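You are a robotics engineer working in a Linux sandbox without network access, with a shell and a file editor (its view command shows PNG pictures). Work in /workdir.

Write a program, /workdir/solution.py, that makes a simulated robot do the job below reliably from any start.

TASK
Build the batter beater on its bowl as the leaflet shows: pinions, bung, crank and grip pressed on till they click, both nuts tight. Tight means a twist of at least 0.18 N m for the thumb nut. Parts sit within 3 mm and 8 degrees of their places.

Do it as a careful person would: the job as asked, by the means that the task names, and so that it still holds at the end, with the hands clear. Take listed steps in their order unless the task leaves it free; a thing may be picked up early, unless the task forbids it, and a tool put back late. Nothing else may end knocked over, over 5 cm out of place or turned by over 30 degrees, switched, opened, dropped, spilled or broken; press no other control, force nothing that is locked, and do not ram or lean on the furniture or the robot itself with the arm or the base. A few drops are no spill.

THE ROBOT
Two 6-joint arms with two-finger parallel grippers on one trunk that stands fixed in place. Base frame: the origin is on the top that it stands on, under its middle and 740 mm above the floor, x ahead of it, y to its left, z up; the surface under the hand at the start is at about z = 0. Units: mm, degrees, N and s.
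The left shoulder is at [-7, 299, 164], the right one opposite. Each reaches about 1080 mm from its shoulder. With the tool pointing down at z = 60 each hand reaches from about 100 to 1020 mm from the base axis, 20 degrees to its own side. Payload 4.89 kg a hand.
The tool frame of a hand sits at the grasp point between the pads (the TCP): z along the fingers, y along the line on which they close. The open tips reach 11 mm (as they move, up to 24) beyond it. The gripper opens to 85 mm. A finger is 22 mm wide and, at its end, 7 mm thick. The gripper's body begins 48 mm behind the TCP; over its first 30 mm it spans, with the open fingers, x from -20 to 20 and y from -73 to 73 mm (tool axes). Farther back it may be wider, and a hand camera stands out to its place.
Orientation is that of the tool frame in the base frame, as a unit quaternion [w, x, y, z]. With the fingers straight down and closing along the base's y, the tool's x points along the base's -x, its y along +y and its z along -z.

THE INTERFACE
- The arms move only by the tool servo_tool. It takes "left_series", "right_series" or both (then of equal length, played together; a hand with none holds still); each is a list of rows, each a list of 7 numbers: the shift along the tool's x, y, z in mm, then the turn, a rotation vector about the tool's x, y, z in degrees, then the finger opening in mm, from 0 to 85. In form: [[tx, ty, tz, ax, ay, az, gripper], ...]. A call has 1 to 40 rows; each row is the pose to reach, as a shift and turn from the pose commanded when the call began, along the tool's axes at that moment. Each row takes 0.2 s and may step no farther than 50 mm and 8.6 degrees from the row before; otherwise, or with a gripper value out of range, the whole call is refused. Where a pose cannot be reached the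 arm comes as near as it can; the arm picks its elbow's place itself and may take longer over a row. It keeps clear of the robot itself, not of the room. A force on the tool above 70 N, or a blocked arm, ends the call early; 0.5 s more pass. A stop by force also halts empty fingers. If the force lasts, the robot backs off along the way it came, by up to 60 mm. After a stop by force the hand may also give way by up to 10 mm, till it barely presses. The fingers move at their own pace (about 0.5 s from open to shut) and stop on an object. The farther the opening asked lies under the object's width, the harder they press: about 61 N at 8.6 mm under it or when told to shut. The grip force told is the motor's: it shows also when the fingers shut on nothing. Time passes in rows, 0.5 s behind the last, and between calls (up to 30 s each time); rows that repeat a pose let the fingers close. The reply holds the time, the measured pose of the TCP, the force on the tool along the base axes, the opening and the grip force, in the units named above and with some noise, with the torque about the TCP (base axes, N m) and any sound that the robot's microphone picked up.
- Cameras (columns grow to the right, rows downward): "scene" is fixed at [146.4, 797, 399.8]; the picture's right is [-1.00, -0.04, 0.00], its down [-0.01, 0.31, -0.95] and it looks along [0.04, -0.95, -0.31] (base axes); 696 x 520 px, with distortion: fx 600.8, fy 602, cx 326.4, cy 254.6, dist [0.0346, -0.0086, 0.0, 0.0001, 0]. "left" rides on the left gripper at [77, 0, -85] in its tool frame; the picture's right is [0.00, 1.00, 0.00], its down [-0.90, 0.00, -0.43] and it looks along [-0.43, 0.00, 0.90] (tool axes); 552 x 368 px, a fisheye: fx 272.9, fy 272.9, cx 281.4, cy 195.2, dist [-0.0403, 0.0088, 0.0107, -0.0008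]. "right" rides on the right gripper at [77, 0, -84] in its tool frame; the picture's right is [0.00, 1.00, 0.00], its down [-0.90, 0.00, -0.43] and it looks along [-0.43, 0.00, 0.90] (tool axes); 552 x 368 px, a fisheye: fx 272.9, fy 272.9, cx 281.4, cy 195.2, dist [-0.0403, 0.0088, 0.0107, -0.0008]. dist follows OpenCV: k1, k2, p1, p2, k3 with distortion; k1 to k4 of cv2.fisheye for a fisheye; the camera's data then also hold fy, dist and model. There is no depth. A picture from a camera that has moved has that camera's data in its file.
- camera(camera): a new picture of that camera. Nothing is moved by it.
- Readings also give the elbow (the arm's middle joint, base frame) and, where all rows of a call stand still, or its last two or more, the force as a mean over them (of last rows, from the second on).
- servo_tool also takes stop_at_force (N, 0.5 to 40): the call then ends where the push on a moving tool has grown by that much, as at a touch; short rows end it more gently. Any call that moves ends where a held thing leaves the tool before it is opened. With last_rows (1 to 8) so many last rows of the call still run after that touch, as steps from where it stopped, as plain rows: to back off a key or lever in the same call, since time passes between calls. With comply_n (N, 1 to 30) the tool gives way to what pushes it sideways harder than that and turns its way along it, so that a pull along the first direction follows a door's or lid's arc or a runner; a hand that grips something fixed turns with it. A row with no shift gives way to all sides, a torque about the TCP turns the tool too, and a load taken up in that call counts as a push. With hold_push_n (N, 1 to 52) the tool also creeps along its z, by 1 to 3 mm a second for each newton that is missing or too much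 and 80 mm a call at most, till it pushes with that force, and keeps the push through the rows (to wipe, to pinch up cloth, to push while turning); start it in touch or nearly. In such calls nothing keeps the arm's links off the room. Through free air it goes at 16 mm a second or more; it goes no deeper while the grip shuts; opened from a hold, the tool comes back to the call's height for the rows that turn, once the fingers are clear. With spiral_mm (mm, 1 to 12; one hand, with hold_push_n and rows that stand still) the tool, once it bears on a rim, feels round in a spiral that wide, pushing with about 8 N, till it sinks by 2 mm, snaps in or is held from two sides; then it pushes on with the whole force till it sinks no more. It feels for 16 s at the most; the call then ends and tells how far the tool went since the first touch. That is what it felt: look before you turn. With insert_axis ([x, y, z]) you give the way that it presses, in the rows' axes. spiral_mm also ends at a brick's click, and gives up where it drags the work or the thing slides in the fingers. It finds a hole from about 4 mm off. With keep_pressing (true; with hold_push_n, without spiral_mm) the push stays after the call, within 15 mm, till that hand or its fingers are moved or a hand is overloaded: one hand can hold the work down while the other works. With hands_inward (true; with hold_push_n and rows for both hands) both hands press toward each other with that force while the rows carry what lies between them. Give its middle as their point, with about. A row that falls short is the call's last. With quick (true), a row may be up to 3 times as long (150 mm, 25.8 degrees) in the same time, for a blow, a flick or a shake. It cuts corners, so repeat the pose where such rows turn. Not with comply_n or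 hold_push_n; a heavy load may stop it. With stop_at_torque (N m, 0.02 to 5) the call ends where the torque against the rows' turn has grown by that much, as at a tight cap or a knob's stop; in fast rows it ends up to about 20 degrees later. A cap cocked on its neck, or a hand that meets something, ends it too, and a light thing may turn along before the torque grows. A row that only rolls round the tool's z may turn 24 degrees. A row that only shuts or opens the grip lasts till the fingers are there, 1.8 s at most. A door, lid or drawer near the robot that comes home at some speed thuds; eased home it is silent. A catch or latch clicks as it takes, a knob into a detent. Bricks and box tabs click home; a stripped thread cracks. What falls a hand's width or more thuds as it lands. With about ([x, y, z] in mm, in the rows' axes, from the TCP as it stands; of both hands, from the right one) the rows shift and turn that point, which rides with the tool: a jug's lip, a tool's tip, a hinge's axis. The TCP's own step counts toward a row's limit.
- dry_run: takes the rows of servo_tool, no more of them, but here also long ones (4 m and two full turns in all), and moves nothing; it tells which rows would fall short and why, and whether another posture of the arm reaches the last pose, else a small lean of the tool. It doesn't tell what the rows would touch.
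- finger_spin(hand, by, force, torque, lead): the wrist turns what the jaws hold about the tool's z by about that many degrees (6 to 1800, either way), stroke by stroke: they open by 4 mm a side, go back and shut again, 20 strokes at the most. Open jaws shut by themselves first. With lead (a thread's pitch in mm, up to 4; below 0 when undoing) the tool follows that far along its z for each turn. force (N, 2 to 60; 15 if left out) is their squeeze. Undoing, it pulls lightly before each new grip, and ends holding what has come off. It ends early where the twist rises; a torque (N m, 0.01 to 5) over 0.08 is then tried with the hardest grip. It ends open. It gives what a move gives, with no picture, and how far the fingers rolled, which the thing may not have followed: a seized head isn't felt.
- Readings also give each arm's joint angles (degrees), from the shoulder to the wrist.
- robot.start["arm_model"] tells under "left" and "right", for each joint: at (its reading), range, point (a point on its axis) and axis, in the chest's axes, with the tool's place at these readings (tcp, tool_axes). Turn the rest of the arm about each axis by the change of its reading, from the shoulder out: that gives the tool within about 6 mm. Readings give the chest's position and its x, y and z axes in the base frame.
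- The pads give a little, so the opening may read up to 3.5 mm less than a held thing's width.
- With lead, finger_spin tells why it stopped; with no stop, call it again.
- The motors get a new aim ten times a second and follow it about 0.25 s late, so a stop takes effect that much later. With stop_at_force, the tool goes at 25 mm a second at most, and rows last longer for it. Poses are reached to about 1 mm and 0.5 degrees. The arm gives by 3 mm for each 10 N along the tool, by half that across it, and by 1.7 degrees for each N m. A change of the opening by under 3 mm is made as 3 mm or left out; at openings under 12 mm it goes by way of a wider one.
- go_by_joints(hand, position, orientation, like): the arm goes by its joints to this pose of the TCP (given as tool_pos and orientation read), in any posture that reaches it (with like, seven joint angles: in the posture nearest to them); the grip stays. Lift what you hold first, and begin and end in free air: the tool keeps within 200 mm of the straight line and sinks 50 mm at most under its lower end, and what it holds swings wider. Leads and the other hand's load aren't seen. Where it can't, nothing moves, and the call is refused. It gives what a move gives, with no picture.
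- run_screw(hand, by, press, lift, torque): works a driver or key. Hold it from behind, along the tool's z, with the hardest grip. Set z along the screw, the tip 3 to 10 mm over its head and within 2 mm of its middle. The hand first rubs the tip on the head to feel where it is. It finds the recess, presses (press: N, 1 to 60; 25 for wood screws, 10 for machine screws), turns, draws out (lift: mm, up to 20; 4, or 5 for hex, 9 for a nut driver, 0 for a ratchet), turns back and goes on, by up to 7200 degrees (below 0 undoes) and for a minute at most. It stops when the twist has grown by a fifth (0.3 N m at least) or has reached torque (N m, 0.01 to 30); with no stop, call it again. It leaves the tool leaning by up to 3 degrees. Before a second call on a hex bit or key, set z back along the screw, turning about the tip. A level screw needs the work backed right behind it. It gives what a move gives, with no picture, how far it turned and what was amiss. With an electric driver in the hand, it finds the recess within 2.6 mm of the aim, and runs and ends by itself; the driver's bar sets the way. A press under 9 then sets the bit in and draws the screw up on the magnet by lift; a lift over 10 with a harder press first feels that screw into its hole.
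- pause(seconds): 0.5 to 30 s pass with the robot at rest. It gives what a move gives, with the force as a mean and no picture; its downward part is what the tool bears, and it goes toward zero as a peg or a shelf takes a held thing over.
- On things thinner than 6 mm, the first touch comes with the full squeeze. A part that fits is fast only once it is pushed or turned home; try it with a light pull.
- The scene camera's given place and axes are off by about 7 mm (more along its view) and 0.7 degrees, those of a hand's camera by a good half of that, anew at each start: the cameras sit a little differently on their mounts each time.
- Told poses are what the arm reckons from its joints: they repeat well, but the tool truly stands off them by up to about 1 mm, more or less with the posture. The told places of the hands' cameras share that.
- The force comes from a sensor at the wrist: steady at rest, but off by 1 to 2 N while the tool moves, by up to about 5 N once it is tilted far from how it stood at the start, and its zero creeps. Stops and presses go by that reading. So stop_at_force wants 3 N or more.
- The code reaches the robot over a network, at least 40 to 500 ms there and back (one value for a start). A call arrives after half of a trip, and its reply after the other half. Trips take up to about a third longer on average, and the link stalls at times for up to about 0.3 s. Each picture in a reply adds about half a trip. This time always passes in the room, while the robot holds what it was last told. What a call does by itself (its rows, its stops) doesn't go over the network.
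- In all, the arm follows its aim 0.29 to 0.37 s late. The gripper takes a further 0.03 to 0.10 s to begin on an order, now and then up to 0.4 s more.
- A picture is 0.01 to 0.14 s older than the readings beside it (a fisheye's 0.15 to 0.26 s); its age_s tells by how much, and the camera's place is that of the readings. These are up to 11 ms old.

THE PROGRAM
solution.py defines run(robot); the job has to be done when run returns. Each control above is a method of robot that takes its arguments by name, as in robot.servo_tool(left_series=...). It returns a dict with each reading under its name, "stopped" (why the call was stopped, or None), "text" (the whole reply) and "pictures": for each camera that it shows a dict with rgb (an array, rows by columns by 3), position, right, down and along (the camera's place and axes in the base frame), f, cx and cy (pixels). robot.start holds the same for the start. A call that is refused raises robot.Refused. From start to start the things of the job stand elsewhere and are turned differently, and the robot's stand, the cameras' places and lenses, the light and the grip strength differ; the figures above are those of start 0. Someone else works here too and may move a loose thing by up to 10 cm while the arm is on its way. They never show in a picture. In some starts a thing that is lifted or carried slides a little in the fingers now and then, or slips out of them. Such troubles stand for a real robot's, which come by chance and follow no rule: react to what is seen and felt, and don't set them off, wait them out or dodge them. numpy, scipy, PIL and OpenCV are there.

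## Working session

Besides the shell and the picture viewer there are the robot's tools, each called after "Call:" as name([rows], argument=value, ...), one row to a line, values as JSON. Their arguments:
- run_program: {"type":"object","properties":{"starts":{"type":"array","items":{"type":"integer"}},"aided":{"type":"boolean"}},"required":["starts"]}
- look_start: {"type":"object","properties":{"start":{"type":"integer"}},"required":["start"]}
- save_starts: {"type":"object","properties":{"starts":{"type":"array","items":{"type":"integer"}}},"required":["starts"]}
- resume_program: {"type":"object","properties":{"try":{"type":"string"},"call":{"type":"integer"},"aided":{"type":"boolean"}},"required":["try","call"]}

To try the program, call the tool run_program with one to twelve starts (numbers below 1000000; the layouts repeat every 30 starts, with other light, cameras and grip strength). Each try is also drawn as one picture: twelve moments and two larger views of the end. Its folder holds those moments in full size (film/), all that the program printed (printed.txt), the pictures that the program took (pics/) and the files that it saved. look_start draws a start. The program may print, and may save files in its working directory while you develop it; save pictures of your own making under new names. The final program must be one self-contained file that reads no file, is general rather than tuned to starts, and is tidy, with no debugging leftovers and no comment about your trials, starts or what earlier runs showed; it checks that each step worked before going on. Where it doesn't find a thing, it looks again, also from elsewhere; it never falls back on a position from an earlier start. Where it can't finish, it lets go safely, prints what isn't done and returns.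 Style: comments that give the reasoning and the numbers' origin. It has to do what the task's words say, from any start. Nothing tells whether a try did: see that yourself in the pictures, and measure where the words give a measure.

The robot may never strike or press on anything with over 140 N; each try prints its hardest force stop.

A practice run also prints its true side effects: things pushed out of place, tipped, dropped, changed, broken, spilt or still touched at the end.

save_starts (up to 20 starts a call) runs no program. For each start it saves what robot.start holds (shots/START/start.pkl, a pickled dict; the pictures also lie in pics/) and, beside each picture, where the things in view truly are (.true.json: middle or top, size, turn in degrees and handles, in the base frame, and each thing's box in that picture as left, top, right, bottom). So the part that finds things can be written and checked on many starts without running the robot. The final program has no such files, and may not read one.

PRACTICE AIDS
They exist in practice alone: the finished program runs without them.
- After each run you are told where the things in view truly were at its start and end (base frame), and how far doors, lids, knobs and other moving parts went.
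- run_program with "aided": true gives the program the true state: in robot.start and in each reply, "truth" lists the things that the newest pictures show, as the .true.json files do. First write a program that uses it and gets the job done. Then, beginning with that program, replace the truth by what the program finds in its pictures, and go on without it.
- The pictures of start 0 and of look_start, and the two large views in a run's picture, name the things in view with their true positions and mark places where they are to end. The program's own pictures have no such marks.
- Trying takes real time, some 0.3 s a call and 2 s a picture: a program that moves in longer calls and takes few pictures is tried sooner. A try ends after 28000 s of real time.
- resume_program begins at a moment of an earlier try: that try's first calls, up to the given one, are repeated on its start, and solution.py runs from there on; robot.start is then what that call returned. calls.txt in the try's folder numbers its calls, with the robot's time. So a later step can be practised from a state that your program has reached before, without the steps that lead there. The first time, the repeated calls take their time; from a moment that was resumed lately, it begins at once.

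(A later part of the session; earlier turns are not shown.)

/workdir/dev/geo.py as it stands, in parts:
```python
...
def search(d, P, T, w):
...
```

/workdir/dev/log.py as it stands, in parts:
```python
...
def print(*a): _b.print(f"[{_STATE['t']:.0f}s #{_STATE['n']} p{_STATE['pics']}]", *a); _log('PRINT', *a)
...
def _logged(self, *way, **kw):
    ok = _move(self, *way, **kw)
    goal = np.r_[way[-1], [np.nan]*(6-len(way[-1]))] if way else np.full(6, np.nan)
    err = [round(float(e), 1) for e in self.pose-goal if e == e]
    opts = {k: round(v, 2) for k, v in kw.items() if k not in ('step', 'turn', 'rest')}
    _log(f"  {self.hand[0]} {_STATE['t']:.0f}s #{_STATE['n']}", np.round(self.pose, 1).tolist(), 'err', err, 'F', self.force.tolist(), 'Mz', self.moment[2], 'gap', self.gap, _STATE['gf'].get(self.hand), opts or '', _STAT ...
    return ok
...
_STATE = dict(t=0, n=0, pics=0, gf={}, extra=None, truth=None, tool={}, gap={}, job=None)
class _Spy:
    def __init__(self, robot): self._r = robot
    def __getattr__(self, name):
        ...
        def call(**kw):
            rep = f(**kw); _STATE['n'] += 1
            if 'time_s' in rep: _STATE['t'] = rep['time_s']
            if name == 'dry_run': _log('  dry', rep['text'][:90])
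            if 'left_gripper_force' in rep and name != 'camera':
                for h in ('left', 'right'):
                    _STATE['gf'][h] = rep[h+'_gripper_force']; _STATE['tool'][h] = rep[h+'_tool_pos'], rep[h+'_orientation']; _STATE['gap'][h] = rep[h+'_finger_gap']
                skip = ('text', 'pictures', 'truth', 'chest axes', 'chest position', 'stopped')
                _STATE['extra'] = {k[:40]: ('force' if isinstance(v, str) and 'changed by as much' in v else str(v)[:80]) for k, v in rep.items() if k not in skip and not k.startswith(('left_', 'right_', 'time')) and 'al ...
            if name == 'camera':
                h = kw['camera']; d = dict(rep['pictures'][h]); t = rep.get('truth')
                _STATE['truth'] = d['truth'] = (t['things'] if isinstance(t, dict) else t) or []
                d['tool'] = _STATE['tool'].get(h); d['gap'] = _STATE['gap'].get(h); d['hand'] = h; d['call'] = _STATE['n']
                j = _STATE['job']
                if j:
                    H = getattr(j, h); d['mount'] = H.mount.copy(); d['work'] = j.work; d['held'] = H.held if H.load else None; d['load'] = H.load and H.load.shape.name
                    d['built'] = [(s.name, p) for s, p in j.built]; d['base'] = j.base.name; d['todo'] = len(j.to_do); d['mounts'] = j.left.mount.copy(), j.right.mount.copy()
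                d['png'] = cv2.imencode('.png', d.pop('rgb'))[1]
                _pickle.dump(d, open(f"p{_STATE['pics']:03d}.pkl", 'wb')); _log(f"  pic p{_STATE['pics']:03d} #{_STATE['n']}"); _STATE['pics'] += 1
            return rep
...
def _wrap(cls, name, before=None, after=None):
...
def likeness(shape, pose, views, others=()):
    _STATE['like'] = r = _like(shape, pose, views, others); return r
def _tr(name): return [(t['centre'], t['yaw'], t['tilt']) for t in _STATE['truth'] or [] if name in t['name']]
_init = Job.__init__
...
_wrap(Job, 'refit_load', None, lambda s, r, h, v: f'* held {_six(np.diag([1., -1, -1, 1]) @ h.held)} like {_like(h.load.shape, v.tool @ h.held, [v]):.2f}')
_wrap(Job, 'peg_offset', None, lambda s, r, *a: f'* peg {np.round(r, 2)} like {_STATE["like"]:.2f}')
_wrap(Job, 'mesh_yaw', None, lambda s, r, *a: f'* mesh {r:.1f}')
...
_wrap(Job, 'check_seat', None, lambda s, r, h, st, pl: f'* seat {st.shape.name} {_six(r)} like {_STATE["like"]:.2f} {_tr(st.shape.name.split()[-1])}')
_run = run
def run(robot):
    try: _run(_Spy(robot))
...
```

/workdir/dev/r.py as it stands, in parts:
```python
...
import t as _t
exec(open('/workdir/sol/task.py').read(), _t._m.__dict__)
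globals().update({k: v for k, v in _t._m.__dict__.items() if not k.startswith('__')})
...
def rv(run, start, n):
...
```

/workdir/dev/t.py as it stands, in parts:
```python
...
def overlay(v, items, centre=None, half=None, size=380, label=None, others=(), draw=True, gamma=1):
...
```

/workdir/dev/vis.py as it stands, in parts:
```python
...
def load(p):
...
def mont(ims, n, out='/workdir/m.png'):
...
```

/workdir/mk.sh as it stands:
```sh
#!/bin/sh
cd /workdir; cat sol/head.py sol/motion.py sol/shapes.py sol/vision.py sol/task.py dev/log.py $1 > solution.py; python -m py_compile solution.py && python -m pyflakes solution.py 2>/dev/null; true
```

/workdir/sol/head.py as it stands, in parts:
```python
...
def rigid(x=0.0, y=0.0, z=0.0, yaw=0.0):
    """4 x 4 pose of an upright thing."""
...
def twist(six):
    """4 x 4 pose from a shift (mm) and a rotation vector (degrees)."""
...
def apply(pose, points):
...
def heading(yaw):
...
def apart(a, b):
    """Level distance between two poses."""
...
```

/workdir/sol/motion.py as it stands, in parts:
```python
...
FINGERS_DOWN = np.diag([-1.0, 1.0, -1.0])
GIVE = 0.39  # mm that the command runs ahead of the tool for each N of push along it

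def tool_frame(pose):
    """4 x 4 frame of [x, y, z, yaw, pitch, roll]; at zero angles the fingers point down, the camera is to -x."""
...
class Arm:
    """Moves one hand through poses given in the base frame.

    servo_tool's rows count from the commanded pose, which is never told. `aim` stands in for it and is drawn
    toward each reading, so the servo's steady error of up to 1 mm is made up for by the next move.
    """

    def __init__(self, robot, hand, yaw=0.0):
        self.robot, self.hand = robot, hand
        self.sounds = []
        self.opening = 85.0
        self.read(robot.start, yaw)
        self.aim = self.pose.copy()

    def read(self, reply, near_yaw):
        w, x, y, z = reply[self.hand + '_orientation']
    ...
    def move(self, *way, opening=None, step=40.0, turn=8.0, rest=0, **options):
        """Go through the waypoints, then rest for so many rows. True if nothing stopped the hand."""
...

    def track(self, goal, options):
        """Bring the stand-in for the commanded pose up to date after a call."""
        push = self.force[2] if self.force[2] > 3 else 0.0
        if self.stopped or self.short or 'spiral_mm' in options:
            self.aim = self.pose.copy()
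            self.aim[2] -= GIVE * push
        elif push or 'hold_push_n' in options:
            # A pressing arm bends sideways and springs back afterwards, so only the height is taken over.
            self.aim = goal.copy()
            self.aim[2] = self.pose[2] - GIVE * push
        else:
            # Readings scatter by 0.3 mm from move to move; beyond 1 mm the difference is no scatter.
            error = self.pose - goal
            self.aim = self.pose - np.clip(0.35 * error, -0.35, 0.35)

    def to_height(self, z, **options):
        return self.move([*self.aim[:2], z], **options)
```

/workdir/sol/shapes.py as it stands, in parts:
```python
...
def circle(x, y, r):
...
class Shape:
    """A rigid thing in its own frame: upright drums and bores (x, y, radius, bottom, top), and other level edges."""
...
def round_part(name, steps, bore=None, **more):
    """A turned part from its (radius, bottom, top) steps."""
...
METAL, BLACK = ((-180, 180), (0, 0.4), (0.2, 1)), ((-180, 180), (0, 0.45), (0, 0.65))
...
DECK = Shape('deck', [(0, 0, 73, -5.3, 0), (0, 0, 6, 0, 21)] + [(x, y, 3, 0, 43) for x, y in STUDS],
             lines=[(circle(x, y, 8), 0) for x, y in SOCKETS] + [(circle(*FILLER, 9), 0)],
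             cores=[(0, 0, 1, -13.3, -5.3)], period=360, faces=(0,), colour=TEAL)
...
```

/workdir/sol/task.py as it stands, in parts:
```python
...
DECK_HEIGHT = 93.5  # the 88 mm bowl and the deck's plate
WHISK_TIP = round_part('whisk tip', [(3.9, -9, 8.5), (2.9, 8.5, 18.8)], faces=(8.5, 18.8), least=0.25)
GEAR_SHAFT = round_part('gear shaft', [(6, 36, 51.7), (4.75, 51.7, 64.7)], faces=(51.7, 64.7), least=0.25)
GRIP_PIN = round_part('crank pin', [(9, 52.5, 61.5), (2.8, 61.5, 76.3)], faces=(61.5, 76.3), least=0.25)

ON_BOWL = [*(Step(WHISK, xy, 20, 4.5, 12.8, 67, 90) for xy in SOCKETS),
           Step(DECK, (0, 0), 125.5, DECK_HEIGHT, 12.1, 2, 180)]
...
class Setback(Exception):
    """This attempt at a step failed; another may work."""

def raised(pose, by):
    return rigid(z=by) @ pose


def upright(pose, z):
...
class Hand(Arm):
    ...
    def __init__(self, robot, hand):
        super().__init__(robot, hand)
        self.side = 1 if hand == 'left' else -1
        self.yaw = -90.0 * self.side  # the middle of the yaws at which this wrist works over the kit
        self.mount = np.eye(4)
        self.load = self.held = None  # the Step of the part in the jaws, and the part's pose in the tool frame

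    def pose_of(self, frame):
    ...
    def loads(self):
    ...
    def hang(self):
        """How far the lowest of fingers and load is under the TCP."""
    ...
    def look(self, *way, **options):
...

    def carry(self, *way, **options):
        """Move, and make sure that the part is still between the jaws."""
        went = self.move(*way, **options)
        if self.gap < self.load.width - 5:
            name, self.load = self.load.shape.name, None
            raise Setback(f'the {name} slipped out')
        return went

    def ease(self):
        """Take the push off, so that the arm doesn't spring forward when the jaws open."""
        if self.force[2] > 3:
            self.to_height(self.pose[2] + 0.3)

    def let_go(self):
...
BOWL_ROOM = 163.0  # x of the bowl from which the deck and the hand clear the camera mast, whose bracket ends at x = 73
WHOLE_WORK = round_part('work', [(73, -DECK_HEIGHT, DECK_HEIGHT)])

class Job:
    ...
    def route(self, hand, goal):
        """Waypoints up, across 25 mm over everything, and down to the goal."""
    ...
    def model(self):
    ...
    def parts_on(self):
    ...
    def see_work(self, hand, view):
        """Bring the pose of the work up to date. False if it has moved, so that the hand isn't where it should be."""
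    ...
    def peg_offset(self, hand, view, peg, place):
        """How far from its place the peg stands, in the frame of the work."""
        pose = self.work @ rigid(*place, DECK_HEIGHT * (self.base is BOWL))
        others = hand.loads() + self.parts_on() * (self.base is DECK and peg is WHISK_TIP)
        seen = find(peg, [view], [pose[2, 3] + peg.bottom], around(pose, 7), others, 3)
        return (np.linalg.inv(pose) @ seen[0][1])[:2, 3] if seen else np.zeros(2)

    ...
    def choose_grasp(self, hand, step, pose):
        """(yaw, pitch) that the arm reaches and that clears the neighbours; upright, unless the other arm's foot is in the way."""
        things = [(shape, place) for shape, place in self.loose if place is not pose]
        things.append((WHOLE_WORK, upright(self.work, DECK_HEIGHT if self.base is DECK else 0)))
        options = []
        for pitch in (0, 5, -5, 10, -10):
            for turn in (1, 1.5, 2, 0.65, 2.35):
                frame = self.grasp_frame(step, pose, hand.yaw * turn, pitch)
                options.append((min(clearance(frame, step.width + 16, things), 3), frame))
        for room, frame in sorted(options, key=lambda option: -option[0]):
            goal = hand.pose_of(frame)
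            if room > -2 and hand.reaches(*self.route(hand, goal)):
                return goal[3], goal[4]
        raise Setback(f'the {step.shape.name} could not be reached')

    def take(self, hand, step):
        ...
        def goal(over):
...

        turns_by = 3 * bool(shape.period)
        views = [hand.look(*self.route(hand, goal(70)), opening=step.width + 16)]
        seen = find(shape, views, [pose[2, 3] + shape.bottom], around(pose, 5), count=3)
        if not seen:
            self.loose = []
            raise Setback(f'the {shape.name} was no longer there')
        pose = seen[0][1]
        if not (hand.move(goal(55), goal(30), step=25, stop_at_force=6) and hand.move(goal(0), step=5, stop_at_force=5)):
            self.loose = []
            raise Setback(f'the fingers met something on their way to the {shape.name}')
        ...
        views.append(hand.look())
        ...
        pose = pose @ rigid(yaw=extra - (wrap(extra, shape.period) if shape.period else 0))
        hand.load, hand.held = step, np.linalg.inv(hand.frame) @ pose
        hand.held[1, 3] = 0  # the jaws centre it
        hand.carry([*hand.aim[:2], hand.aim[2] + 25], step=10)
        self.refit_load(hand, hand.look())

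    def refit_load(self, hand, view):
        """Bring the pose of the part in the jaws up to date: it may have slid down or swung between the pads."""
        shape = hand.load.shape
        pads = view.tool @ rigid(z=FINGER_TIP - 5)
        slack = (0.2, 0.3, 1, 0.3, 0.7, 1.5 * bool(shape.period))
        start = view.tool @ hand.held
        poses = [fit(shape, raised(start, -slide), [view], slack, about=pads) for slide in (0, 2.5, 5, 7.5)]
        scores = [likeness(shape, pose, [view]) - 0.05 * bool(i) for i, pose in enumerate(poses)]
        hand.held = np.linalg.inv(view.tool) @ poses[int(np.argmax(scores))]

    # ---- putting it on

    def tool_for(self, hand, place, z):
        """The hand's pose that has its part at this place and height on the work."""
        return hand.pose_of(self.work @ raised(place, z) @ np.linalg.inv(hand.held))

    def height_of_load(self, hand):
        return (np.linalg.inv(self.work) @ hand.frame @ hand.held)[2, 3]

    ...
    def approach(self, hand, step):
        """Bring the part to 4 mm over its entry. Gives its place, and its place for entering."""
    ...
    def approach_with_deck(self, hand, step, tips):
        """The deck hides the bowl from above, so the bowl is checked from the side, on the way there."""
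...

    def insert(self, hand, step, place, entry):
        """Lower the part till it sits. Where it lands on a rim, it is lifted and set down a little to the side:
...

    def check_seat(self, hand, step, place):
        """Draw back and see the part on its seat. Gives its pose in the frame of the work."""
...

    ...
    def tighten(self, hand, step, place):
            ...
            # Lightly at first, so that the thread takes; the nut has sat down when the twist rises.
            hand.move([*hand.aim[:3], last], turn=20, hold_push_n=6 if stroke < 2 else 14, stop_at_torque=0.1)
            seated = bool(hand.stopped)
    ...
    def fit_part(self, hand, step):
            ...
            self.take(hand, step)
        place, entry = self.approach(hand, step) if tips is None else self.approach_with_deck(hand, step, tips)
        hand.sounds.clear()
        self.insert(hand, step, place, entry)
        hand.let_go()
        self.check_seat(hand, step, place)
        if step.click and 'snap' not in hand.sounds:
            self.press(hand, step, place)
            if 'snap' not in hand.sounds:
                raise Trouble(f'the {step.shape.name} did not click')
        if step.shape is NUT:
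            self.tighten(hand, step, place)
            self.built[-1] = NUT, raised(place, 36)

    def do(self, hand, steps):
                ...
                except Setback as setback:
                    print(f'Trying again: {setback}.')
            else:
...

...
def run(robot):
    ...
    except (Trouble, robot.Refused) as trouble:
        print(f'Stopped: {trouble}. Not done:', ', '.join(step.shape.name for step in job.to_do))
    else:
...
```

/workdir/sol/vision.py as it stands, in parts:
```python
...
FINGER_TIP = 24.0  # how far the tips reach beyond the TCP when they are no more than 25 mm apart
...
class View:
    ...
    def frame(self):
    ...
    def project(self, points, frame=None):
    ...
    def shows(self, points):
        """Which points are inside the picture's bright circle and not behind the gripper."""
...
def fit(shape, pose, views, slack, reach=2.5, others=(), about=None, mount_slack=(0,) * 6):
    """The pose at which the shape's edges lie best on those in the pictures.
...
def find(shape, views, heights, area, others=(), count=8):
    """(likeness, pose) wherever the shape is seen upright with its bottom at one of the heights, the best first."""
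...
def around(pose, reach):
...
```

Call:
resume_program(try="021_start16", call=457, aided=true)

```text
start 16: the program ran to its end; ended at 758 s after 13 calls; force stops 0; side effects: bw bridge is still touched; picture: runs/025_start16/film.png
truly, at the start (base frame, mm): whisking bowl middle [155.0, -20.0, 44.0], turned -75.0 degrees; wire whisk head middle [192.0, 245.0, 64.0], turned -90.0 degrees; wire whisk head middle [192.0, 155.0, 64.0], turned -90.0 degrees; gear deck middle [52.0, 200.0, 39.0], turned -90.0 degrees; beater bush middle [5.0, -164.0, 17.0], turned -90.0 degrees; bridge post middle [121.0, -164.0, 24.0], turned -90.0 degrees; beater bush middle [5.0, -230.0, 17.0], turned -90.0 degrees; bridge post middle [121.0, -230.0, 24.0], turned -90.0 degrees; gear washer middle [121.0, -296.0, 15.0], turned -90.0 degrees; drive gear middle [188.0, -168.0, 38.0], turned -90.0 degrees; gear bridge middle [262.0, 200.0, 15.0], turned 0.0 degrees; small pinion middle [63.0, -164.0, 15.0], turned -90.0 degrees; thumb nut middle [5.0, -296.0, 17.0], turned -90.0 degrees; small pinion middle [63.0, -230.0, 15.0], turned -90.0 degrees; thumb nut middle [63.0, -296.0, 17.0], turned -90.0 degrees; beater crank middle [258.0, -204.0, 22.0], turned -90.0 degrees
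truly, at the end (base frame, mm): whisking bowl middle [168.0, -21.0, 44.0], turned -75.0 degrees; wire whisk head middle [159.0, 12.0, 59.0], turned -74.0 degrees; wire whisk head middle [177.0, -54.0, 59.0], turned -75.0 degrees; gear deck middle [169.0, -22.0, 109.0], turned -75.0 degrees; beater bush middle [159.0, 11.0, 95.0], turned -2.0 degrees; beater bush middle [177.0, -54.0, 95.0], turned -74.0 degrees; drive gear middle [168.0, -22.0, 130.0], turned -34.0 degrees; gear bridge middle [169.0, -22.0, 127.0], turned -75.0 degrees; small pinion middle [159.0, 12.0, 107.0], turned 29.0 degrees; thumb nut middle [5.0, -296.0, 17.0], turned -90.0 degrees; small pinion middle [177.0, -54.0, 107.0], turned -77.0 degrees; thumb nut middle [63.0, -296.0, 17.0], turned -90.0 degrees; beater crank middle [258.0, -204.0, 22.0], turned -90.0 degrees; crank grip middle [185.0, -238.0, 27.0], turned -90.0 degrees; filler bung middle [138.0, -64.0, 96.0], turned -58.0 degrees; parts board middle [130.0, -230.0, 5.0], turned -90.0 degrees
```

View /workdir/m.png

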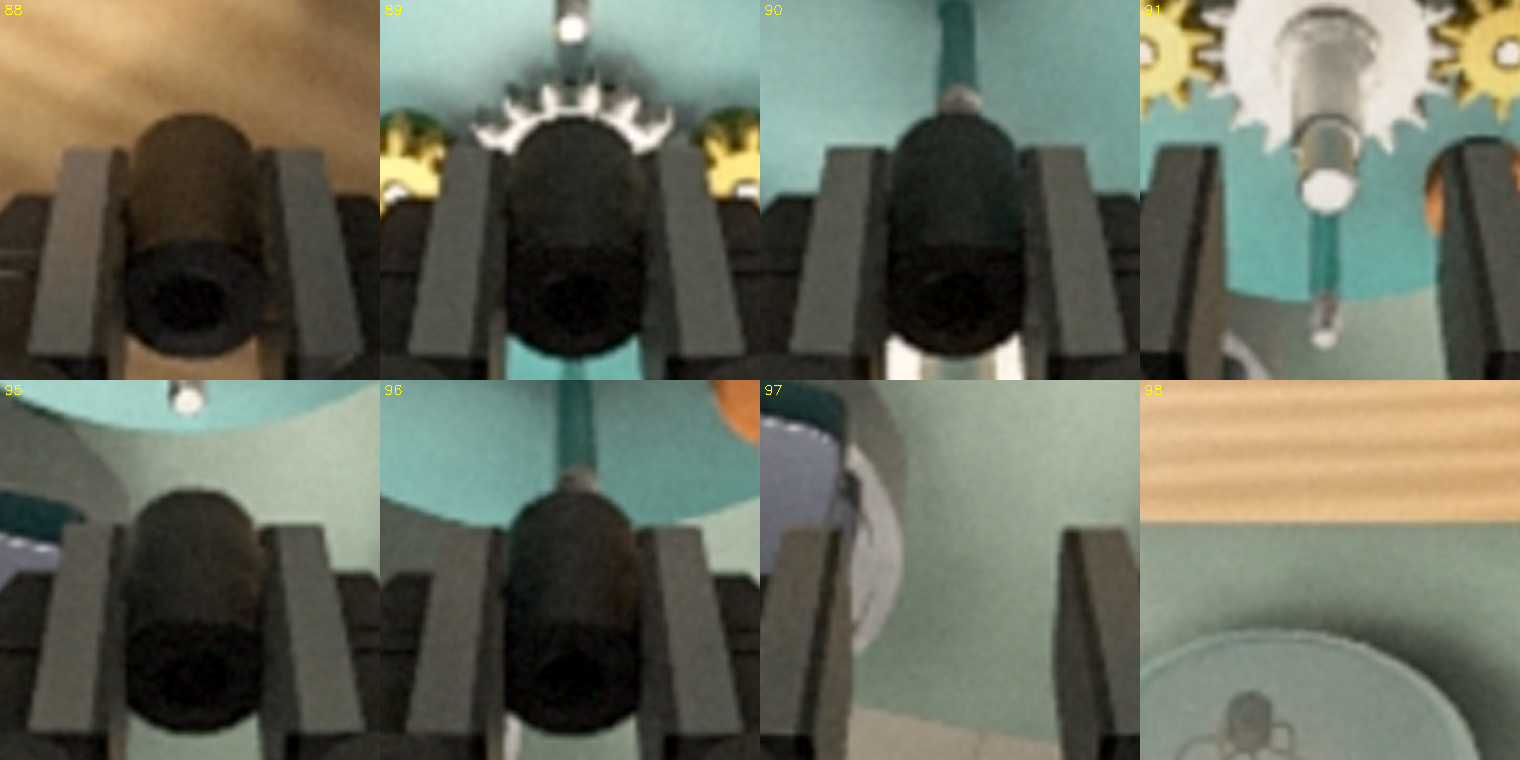

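```bash
cd /workdir && cut -c1-420 runs/025_start16/log.txt | sed "s/'head pan, tilt': '[^']*',\? \?//" | head -40
```

```text
[ 1.683e+02 -2.200e+01  1.843e+02 -1.652e+02 -2.000e-01  1.000e-01] [-0.2  0.1  0.1] [-0.01 -0.02  0.  ] 25.9 None {}
[ 1.683e+02 -2.190e+01  1.809e+02 -1.652e+02 -2.000e-01  1.000e-01] [-0.2  0.3  0.1] [-0.02 -0.02  0.  ] 25.9 None {}
[ 1.682e+02 -2.220e+01  1.781e+02 -1.652e+02 -2.000e-01  1.000e-01] [-0.5 -0.1  0.1] [ 0.02 -0.06  0.01] 25.9 None {}
[ 1.683e+02 -2.200e+01  1.750e+02 -1.652e+02 -2.000e-01  1.000e-01] [-0.4  0.   0.4] [ 0.01 -0.06  0.  ] 25.9 None {}
[ 1.680e+02 -2.190e+01  1.716e+02 -1.652e+02 -2.000e-01  1.000e-01] [-0.2 -0.1  0.3] [ 0.03 -0.03  0.  ] 25.9 None {}
[ 1.681e+02 -2.200e+01  1.689e+02 -1.652e+02 -1.000e-01  1.000e-01] [-0.2 -0.1  0.5] [0.03 0.   0.01] 25.9 None {}
[ 1.681e+02 -2.200e+01  1.657e+02 -1.652e+02 -2.000e-01  1.000e-01] [-0.7  0.   0.2] [ 0.02 -0.07  0.  ] 25.9 None {}
[ 1.681e+02 -2.190e+01  1.636e+02 -1.652e+02 -2.000e-01  1.000e-01] [-0.3 -0.1  0. ] [ 0.03 -0.02 -0.01] 25.9 None {}
[ 1.681e+02 -2.170e+01  1.603e+02 -1.652e+02 -2.000e-01  1.000e-01] [-0.7 -0.3  0.5] [ 0.05 -0.09  0.  ] 25.9 None {}
[ 1.681e+02 -2.200e+01  1.570e+02 -1.652e+02 -2.000e-01  1.000e-01] [-0.9  0.1  0. ] [ 0.   -0.11  0.01] 25.9 None {}
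[ 1.682e+02 -2.190e+01  1.541e+02 -1.652e+02 -1.000e-01  1.000e-01] [-0.7 -0.2  0.7] [ 0.05 -0.09  0.  ] 25.9 None {}
[ 168.3  -21.7  153.  -165.2   -0.3    0.2] [-0.6 -0.2  1.6] [ 0.08 -0.11 -0.02] 25.9 stopped in row 2 (left hand): the force on the tool changed by as much as was asked; the commanded pose now lies on the row's line, as far along as the tool got {'stopped in row 2 (left hand)': 'force'}
time_s: 757.3
left_tool_pos: [168.3, -21.7, 153.0]
left_orientation: [0.001, 0.992, 0.129, 0.003]
left_force: [-0.6, -0.2, 1.6]
left_moment: [0.08, -0.11, -0.02]
left_finger_gap: 25.9
left_gripper_force: 45.9
left_joint angles: [59.2, -0.9, 0.0, 120.6, 120.0, 90.2, -106.0]
left_elbow: [51.1, 422.0, 588.9]
right_tool_pos: [-130.2, -238.7, 680.7]
right_orientation: [0.0, -0.706, 0.708, 0.001]
right_force: [1.0, -0.2, 1.0]
right_moment: [0.05, 0.14, -0.02]
right_finger_gap: 19.9
right_gripper_force: 0.0
right_joint angles: [105.6, -9.6, 0.0, 39.6, 30.1, 89.9, 15.7]
right_elbow: [72.1, -490.0, 583.1]
left joints allow a turn about the tool's z of: [70.0, -280.0]
chest position: [-0.0, -0.1, 164.0]
chest axes: [[1.0, 0.0, 0.0], [0.0, 1.0, 0.0], [0.0, 0.0, 1.0]]
head pan, tilt: [-4.0, 62.1]
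stopped in row 2 (left hand): the force on the tool changed by as much as was asked; the commanded pose 
  pic p000 #13
```

```bash
cd /workdir && python - <<'E'
s=open('sol/motion.py').read()
a=s.index('    """Moves one hand through'); b=s.index('    def __init__(self, robot, hand, yaw')
s=s[:a]+'''    """Moves one hand through poses given in the base frame.

    servo_tool's rows count from the commanded pose, which is never told. `aim` stands in for it: it is reckoned on
    from the rows, and drawn toward the readings.
    """

'''+s[b:]
a=s.index('    def track(self'); b=s.index('    def to_height')
s=s[:a]+'''    def track(self, goal, options):
        """Bring the stand-in for the commanded pose up to date after a call."""
        push = self.force[2] if self.force[2] > 3 else 0.0
        # The arm stops at whole millimetres and half degrees, so an error up to that says little about the command.
        # It is heeded in part after long moves, where it averages out, and not at all in fine ones.
        error, far = self.pose - goal, np.linalg.norm(goal[:3] - self.aim[:3]) > 30
        self.aim = self.pose - np.clip(error, -ROUNDING, ROUNDING) * (0.7 if far else 1)
        if push or 'hold_push_n' in options:
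            self.aim[[0, 1, 4, 5]] = goal[[0, 1, 4, 5]]  # a pressing arm bends sideways and springs back
        if push or self.stopped or 'hold_push_n' in options:
            self.aim[2] = self.pose[2] - GIVE * push

'''+s[b:]
s=s.replace("GIVE = 0.39 ","ROUNDING = np.array([0.8, 0.8, 0.8, 0.4, 0.4, 0.4])\nGIVE = 0.39 ")
open('sol/motion.py','w').write(s)

s=open('sol/task.py').read()
a=s.index('    def carry(self'); b=s.index('    def ease(self')
s=s[:a]+'''    def move(self, *way, **options):
        went = super().move(*way, **options)
        if self.load and self.gap < self.load.width - 5:
            name, self.load = self.load.shape.name, None
            raise Slipped(f'the {name} slipped out')
        return went

'''+s[b:]
s=s.replace("hand.carry(","hand.move(")
s=s.replace('''def raised(pose, by):''','''class Slipped(Setback):
    """The part has left the jaws."""


def raised(pose, by):''')
s=s.replace("""        self.load = self.held = None  # the Step of the part in the jaws, and the part's pose in the tool frame
""","""        self.load = None  # the Step of the part in the jaws
        self.held = self.taken = self.source = None  # its pose in the tool frame, now and at first; where it lay
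""")
s=s.replace("""        hand.load, hand.held = step, np.linalg.inv(hand.frame) @ pose
        hand.held[1, 3] = 0  # the jaws centre it
        hand.move([*hand.aim[:2], hand.aim[2] + 25], step=10)
        self.refit_load(hand, hand.look())
""","""        hand.load, hand.source, hand.taken = step, pose, np.linalg.inv(hand.frame) @ pose
        hand.taken[1, 3] = 0  # the jaws centre it
        hand.held = hand.taken
        hand.to_height(hand.aim[2] + 25, step=10)
""")
a=s.index('    def refit_load(self'); b=s.index('    # ---- putting it on')
s=s[:a]+'''    def refit_load(self, hand, view):
        """Bring the pose of the part in the jaws up to date. It may have slid down; that it has also swung between
        the pads is believed only on good evidence, since a small part's tilt hardly shows."""
        shape, start = hand.load.shape, view.tool @ hand.taken
        pads = rigid(*apply(view.tool, [0, 0, FINGER_TIP - 4]), hand.pose[3])
        turn = 1.5 * bool(shape.period)

        def best(poses, slack):
            pose = max(poses, key=lambda p: likeness(shape, p, [view]))
            return fit(shape, pose, [view], slack, about=pads)

        slid = best([raised(start, -slide) for slide in range(-2, 15)], (0, 0.3, 1, 0, 0, turn))
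        swung = best([pads @ twist([0, 0, -slide, 0, swing, 0]) @ np.linalg.inv(pads) @ start
                      for slide in range(0, 12, 2) for swing in range(-12, 13, 2)], (1, 0.3, 1, 0.5, 2, turn))
        pose = swung if likeness(shape, swung, [view]) > likeness(shape, slid, [view]) + 0.12 else slid
        hand.held = np.linalg.inv(view.tool) @ pose

'''+s[b:]
s=s.replace("""            hand.move(*self.route(hand, over))
            view = hand.look()
""","""            view = hand.look(*self.route(hand, over))
""")
s=s.replace("""        hand.move(*self.route(hand, aside))
        view = hand.look()
        self.refit_load(hand, view)
        if self.see_work(hand, view) and apart(before, self.work) < 1.5:
            self.work = before
        entry = rigid(*tips)
        hand.move(*self.route(hand, self.tool_for(hand, entry, step.entry + 15)))
        self.refit_load(hand, hand.look())
""","""        view = hand.look(*self.route(hand, aside))
        self.refit_load(hand, view)
        if not self.see_work(hand, view):
            self.put_back(hand)
            raise Setback('the bowl has moved')
        self.work, entry = before, rigid(*tips)
        self.refit_load(hand, hand.look(*self.route(hand, self.tool_for(hand, entry, step.entry + 15))))
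""")
a=s.index('    def insert(self'); b=s.index('    def check_seat')
s=s[:a]+'''    def line_up(self, hand, place, z):
        """Hold the part over its place. What the arm's rounding leaves is made up by leaning the tool a degree or so."""
        hand.move(self.tool_for(hand, place, z), step=5, stop_at_force=5)
        part = hand.frame @ hand.held
        miss = (self.work @ raised(place, z) - part)[:2, 3]
        if np.linalg.norm(miss) > 0.3:
            x, y = np.clip(np.degrees(miss / hand.hang()), -1.2, 1.2)
            leant = twist([0, 0, 0, y, -x, 0]) @ tool_frame(hand.aim)
            hand.move([*hand.aim[:3], *hand.pose_of(leant)[3:]])

    def lower(self, hand, place, height, end, margin):
        """Lower the part from height till it is within margin of end. Where it lands on a rim it is lifted and set
        down a little aside, in a sunflower's pattern: rubbing it about would drag the light bowl along."""
        shape, middle, tries = hand.load.shape, np.zeros(2), 0
        while tries < 16:
            aside = 0.42 * math.sqrt(tries)  # no point is more than 0.5 mm from a try, and the fits have that much play
            offset = middle + aside * heading(137.5 * tries)
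            turn = (-1) ** tries * math.degrees(aside / shape.radius) * bool(shape.period)
            self.line_up(hand, rigid(*offset) @ place @ rigid(yaw=turn), height + 2)
            hand.to_height(hand.aim[2] - (self.height_of_load(hand) - end + margin), step=2, stop_at_force=4)
            before, height, tries = height, self.height_of_load(hand), tries + 1
            if height < end + margin:
                return True
            if height < before - 4:  # past one rim and onto the next
                middle, tries = offset, 1
        return False

    def insert(self, hand, step, place, entry):
        """Where the peg leans, the part first catches its tip and then leads it upright."""
        height = step.entry + 1
        if entry is not place and self.lower(hand, entry, height, step.entry - 5, 2):
            height = self.height_of_load(hand) - 2
        if not self.lower(hand, place, height, step.seat, min(3, 0.6 * (step.entry - step.seat))):
            raise Setback(f'the {step.shape.name} did not go on')

    def put_back(self, hand):
        """Set the part down where it was taken."""
        place, bottom = np.linalg.inv(self.work) @ hand.source, hand.source[2, 3] - self.work[2, 3]
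        place = raised(place, -place[2, 3])
        hand.move(*self.route(hand, self.tool_for(hand, place, bottom + 25)))
        self.lower(hand, place, bottom + 20, bottom, 3)
        hand.let_go()
        hand.to_height(hand.aim[2] + 60, step=15)

'''+s[b:]
s=s.replace("""        place, entry = self.approach(hand, step) if tips is None else self.approach_with_deck(hand, step, tips)
        hand.sounds.clear()
        self.insert(hand, step, place, entry)
        hand.let_go()
""","""        hand.sounds.clear()
        place = rigid(*step.place)
        try:
            place, entry = self.approach(hand, step) if tips is None else self.approach_with_deck(hand, step, tips)
            self.insert(hand, step, place, entry)
        except Slipped:
            if apart(hand.frame, self.work @ place) > 10:
                raise
            # From just over its place it may well have dropped onto its seat.
        hand.let_go()
""")
s=s.replace("""        things.append((WHOLE_WORK, upright(self.work, DECK_HEIGHT if self.base is DECK else 0)))
""","""        things += [(WHOLE_BOWL, upright(self.work, 0)), (self.model(), self.work), *self.parts_on()]
""").replace("WHOLE_WORK = round_part('work', [(73, -DECK_HEIGHT, DECK_HEIGHT)])","WHOLE_BOWL = round_part('bowl', [(73, 0, DECK_HEIGHT)])")
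s=s.replace("""        print(f'Stopped: {trouble}. Not done:',""","""        for hand in (job.left, job.right):
            if hand.load:
                job.put_back(hand)
        print(f'Stopped: {trouble}. Not done:',""")
open('sol/task.py','w').write(s)

s=open('dev/log.py').read()
s=s.replace("'chest position', 'stopped')","'chest position', 'stopped', 'head pan, tilt')")
s=s.replace("""('STOP ' + str(self.stopped)[:60]) if self.stopped else ''""","""'STOP' if self.stopped else ''""").replace("{k[:40]: ('force'","{k[:16]: ('force'")
s=s.replace("""f'* peg {np.round(r, 2)} like {_STATE["like"]:.2f}')""","""f'* peg {np.round(r, 2)} {_STATE["found"]}')""")
s=s.replace("def _tr(name)","_find = find\ndef find(*a, **k):\n    r = _find(*a, **k); _STATE['found'] = [round(float(x[0]), 2) for x in r]; return r\ndef _tr(name)")
s=s.replace("_run = run\n","""_wrap(Job, 'line_up', None, lambda s, r, h, pl, z: f'  lined {np.round(pl[:2, 3], 2)} miss {np.round((np.linalg.inv(s.work) @ h.frame @ h.held)[:2, 3] - pl[:2, 3], 2)} z {z:.1f}')
_run = run
""")
open('dev/log.py','w').write(s)
E
./mk.sh; cd dev; cat > v1.py <<'E'
from r import *
ims=[]
for n,peg,pl,off in ((41,WHISK_TIP,(0,34),(0.18,0.61)),(47,WHISK_TIP,(0,-34),(1.65,0.74)),(77,WHISK_TIP,(0,34),(-0.8,0.95)),(83,WHISK_TIP,(0,-34),(1.67,-1.26))):
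  for k in range(n-2,n+3):
    v=rv(21,16,k)
    if v.load and 165<v.tool[2,3]<215 and np.hypot(*(v.tool[:2,3]-v.work[:2,3]))<45:
        w=rv(21,16,k+1).work; P=w@rigid(*np.add(pl,off)); oth=[v.load]+[(s,w@p) for s,p in v.built]
        ims+= [overlay(v,[(peg,P)],label=str(k),others=oth,half=22,centre=v.project(apply(P,[0,0,12]))),overlay(v,[(peg,P)],draw=False,half=22,centre=v.project(apply(P,[0,0,12])))]; break
mont(ims,4)
E
python v1.py
```

```text
(no output)
```

View /workdir/m.png

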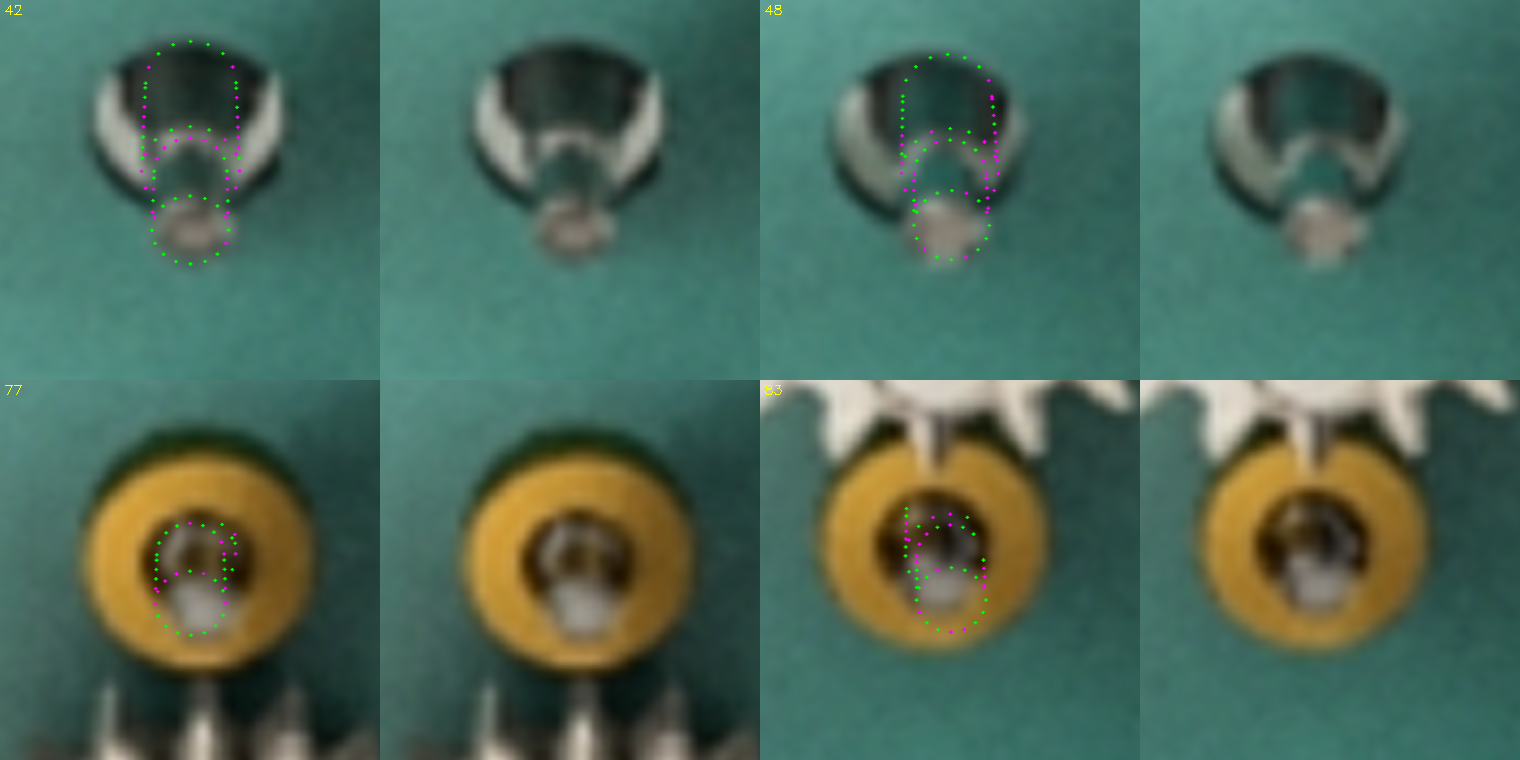

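```bash
cd /workdir && python - <<'E'
s=open('sol/task.py').read()
a=s.index("WHISK_TIP = "); b=s.index("ON_BOWL = ")
s=s[:a]+'''WHISK_TIP, GEAR_SHAFT, GRIP_PIN = (Shape('peg', [], lines=[(circle(0, 0, r), z)], cores=[(0, 0, r, z - 1, z)], colour=METAL, least=0.2)
                                   for r, z in ((2.9, 18.8), (4.75, 64.7), (2.8, 76.3)))  # top faces only: the flanks mirror

'''+s[b:]
s=s.replace("""        others = hand.loads() + self.parts_on() * (self.base is DECK and peg is WHISK_TIP)
        seen = find(peg, [view], [pose[2, 3] + peg.bottom], around(pose, 7), others, 3)""","""        seen = find(peg, [view], [pose[2, 3] + peg.bottom], around(pose, 6), hand.loads(), 4)""")
open('sol/task.py','w').write(s)
E
cd dev; grep -A3 '==== deck' ../runs/021_start16/log.txt | grep pic; cat > v1.py <<'E'
from r import *
ims=[]
for k,pl in ((42,(0,34)),(48,(0,-34)),(77,(0,34)),(83,(0,-34)),(24,(0,34)),(24,(0,-34)),(43,(0,34)),(84,(0,-34))):
    v=rv(21,16,k); w=rv(21,16,k+1).work; P=w@rigid(*pl,93.5*(k<30)); oth=[v.load] if v.load else []
    seen=find(WHISK_TIP,[v],[P[2,3]+WHISK_TIP.bottom],around(P,6),oth,4)
    if seen: print(k,round(seen[0][0],2),(np.linalg.inv(P)@seen[0][1])[:2,3])
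    ims.append(overlay(v,[(WHISK_TIP,seen[0][1])] if seen else [],label=str(k),others=oth,half=22,centre=v.project(apply(P,[0,0,12]))))
mont(ims,4)
E
python v1.py
```

```text
  pic p024 #84
42 0.44 [0.48 0.48]
48 0.4 [0.91 0.2 ]
77 0.38 [-0.18  0.05]
83 0.35 [0.27 0.16]
24 0.41 [-0.23 -0.55]
24 0.28 [ 0.45 -0.5 ]
```

View /workdir/m.png

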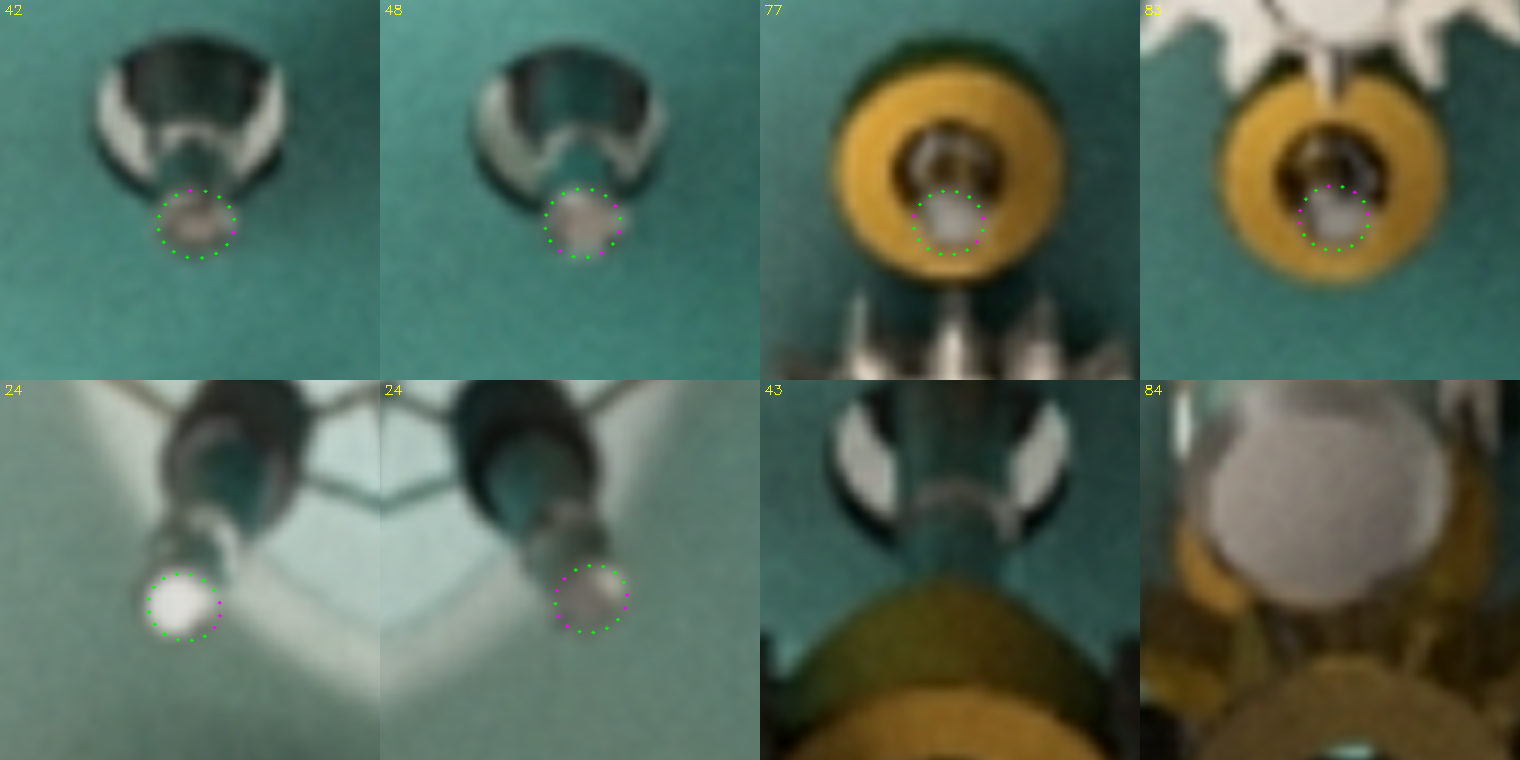

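```bash
cd /workdir && ./mk.sh; cat > dev/sum.py <<'E'
"""short digest of runs: python sum.py 26"""
import sys, glob, re, numpy as np
for d in sorted(glob.glob(f'/workdir/runs/{int(sys.argv[1]):03d}_start*')):
    if len(sys.argv) > 2 and d.split('start')[1] not in sys.argv[2:]: continue
    out = []; cur = None; grip = 0
    for ln in open(d + '/log.txt'):
        if ln.startswith('===='):
            cur = dict(name=ln[5:].split(' (')[0].split()[-1], pecks=0, z=[], ev=[], strokes=0, mz=0); out.append(cur)
        elif cur is None: continue
        elif ln.startswith('  lined'): cur['pecks'] += 1
        elif ln.startswith('* held'): cur['z'].append(eval(ln[7:ln.index(']') + 1]))
        elif ln.startswith('PRINT') and 'built' not in ln: cur['ev'].append('!' + ln[6:].strip().replace('Trying again: ', '')[:60])
        elif ln.startswith('Traceback'): cur['ev'].append('!CRASH')
        elif ln.startswith('* work False'): cur['ev'].append('lost')
        elif ln.startswith('* grasp') and abs(float(ln[9:].strip('[] \n').split()[1])) > 1: cur['ev'].append('p')
        elif ln.startswith('  l ') or ln.startswith('  r '):
            m = re.search(r"gap \S+ (\S+)", ln); grip = max(grip, float(m[1]) if m[1] != 'None' else 0)
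            if 'snap' in ln:
                m = re.search(r"hold_push_n': (\d+)", ln); cur['ev'].append('snap' + (m[1] if m else '0'))
            elif 'heard' in ln: cur['ev'].append(re.search(r"'heard': '([^']*)", ln)[1])
            if 'stop_at_torque' in ln: cur['strokes'] += 1
            if cur['name'] == 'nut': cur['mz'] = max(cur['mz'], float(re.search(r'Mz (\S+)', ln)[1]))
            if 'out of' in ln or 'short' in ln: cur['ev'].append('SHORT')
    def f(c):
        s = f"{c['name']}:{c['pecks']}"
        if c['z']:
            z = [p[2] for p in c['z']]
            if max(z) - min(z) > 1.8: s += f" slid{max(z) - min(z):.1f}"
        if c['strokes']: s += f" {c['strokes']}x{c['mz']}"
        return ' '.join([s] + c['ev'])
    print(d.split('/')[-1], f'grip {grip:.0f}', '|', ' | '.join(map(f, out)))
E
```

```text
(no output)
```

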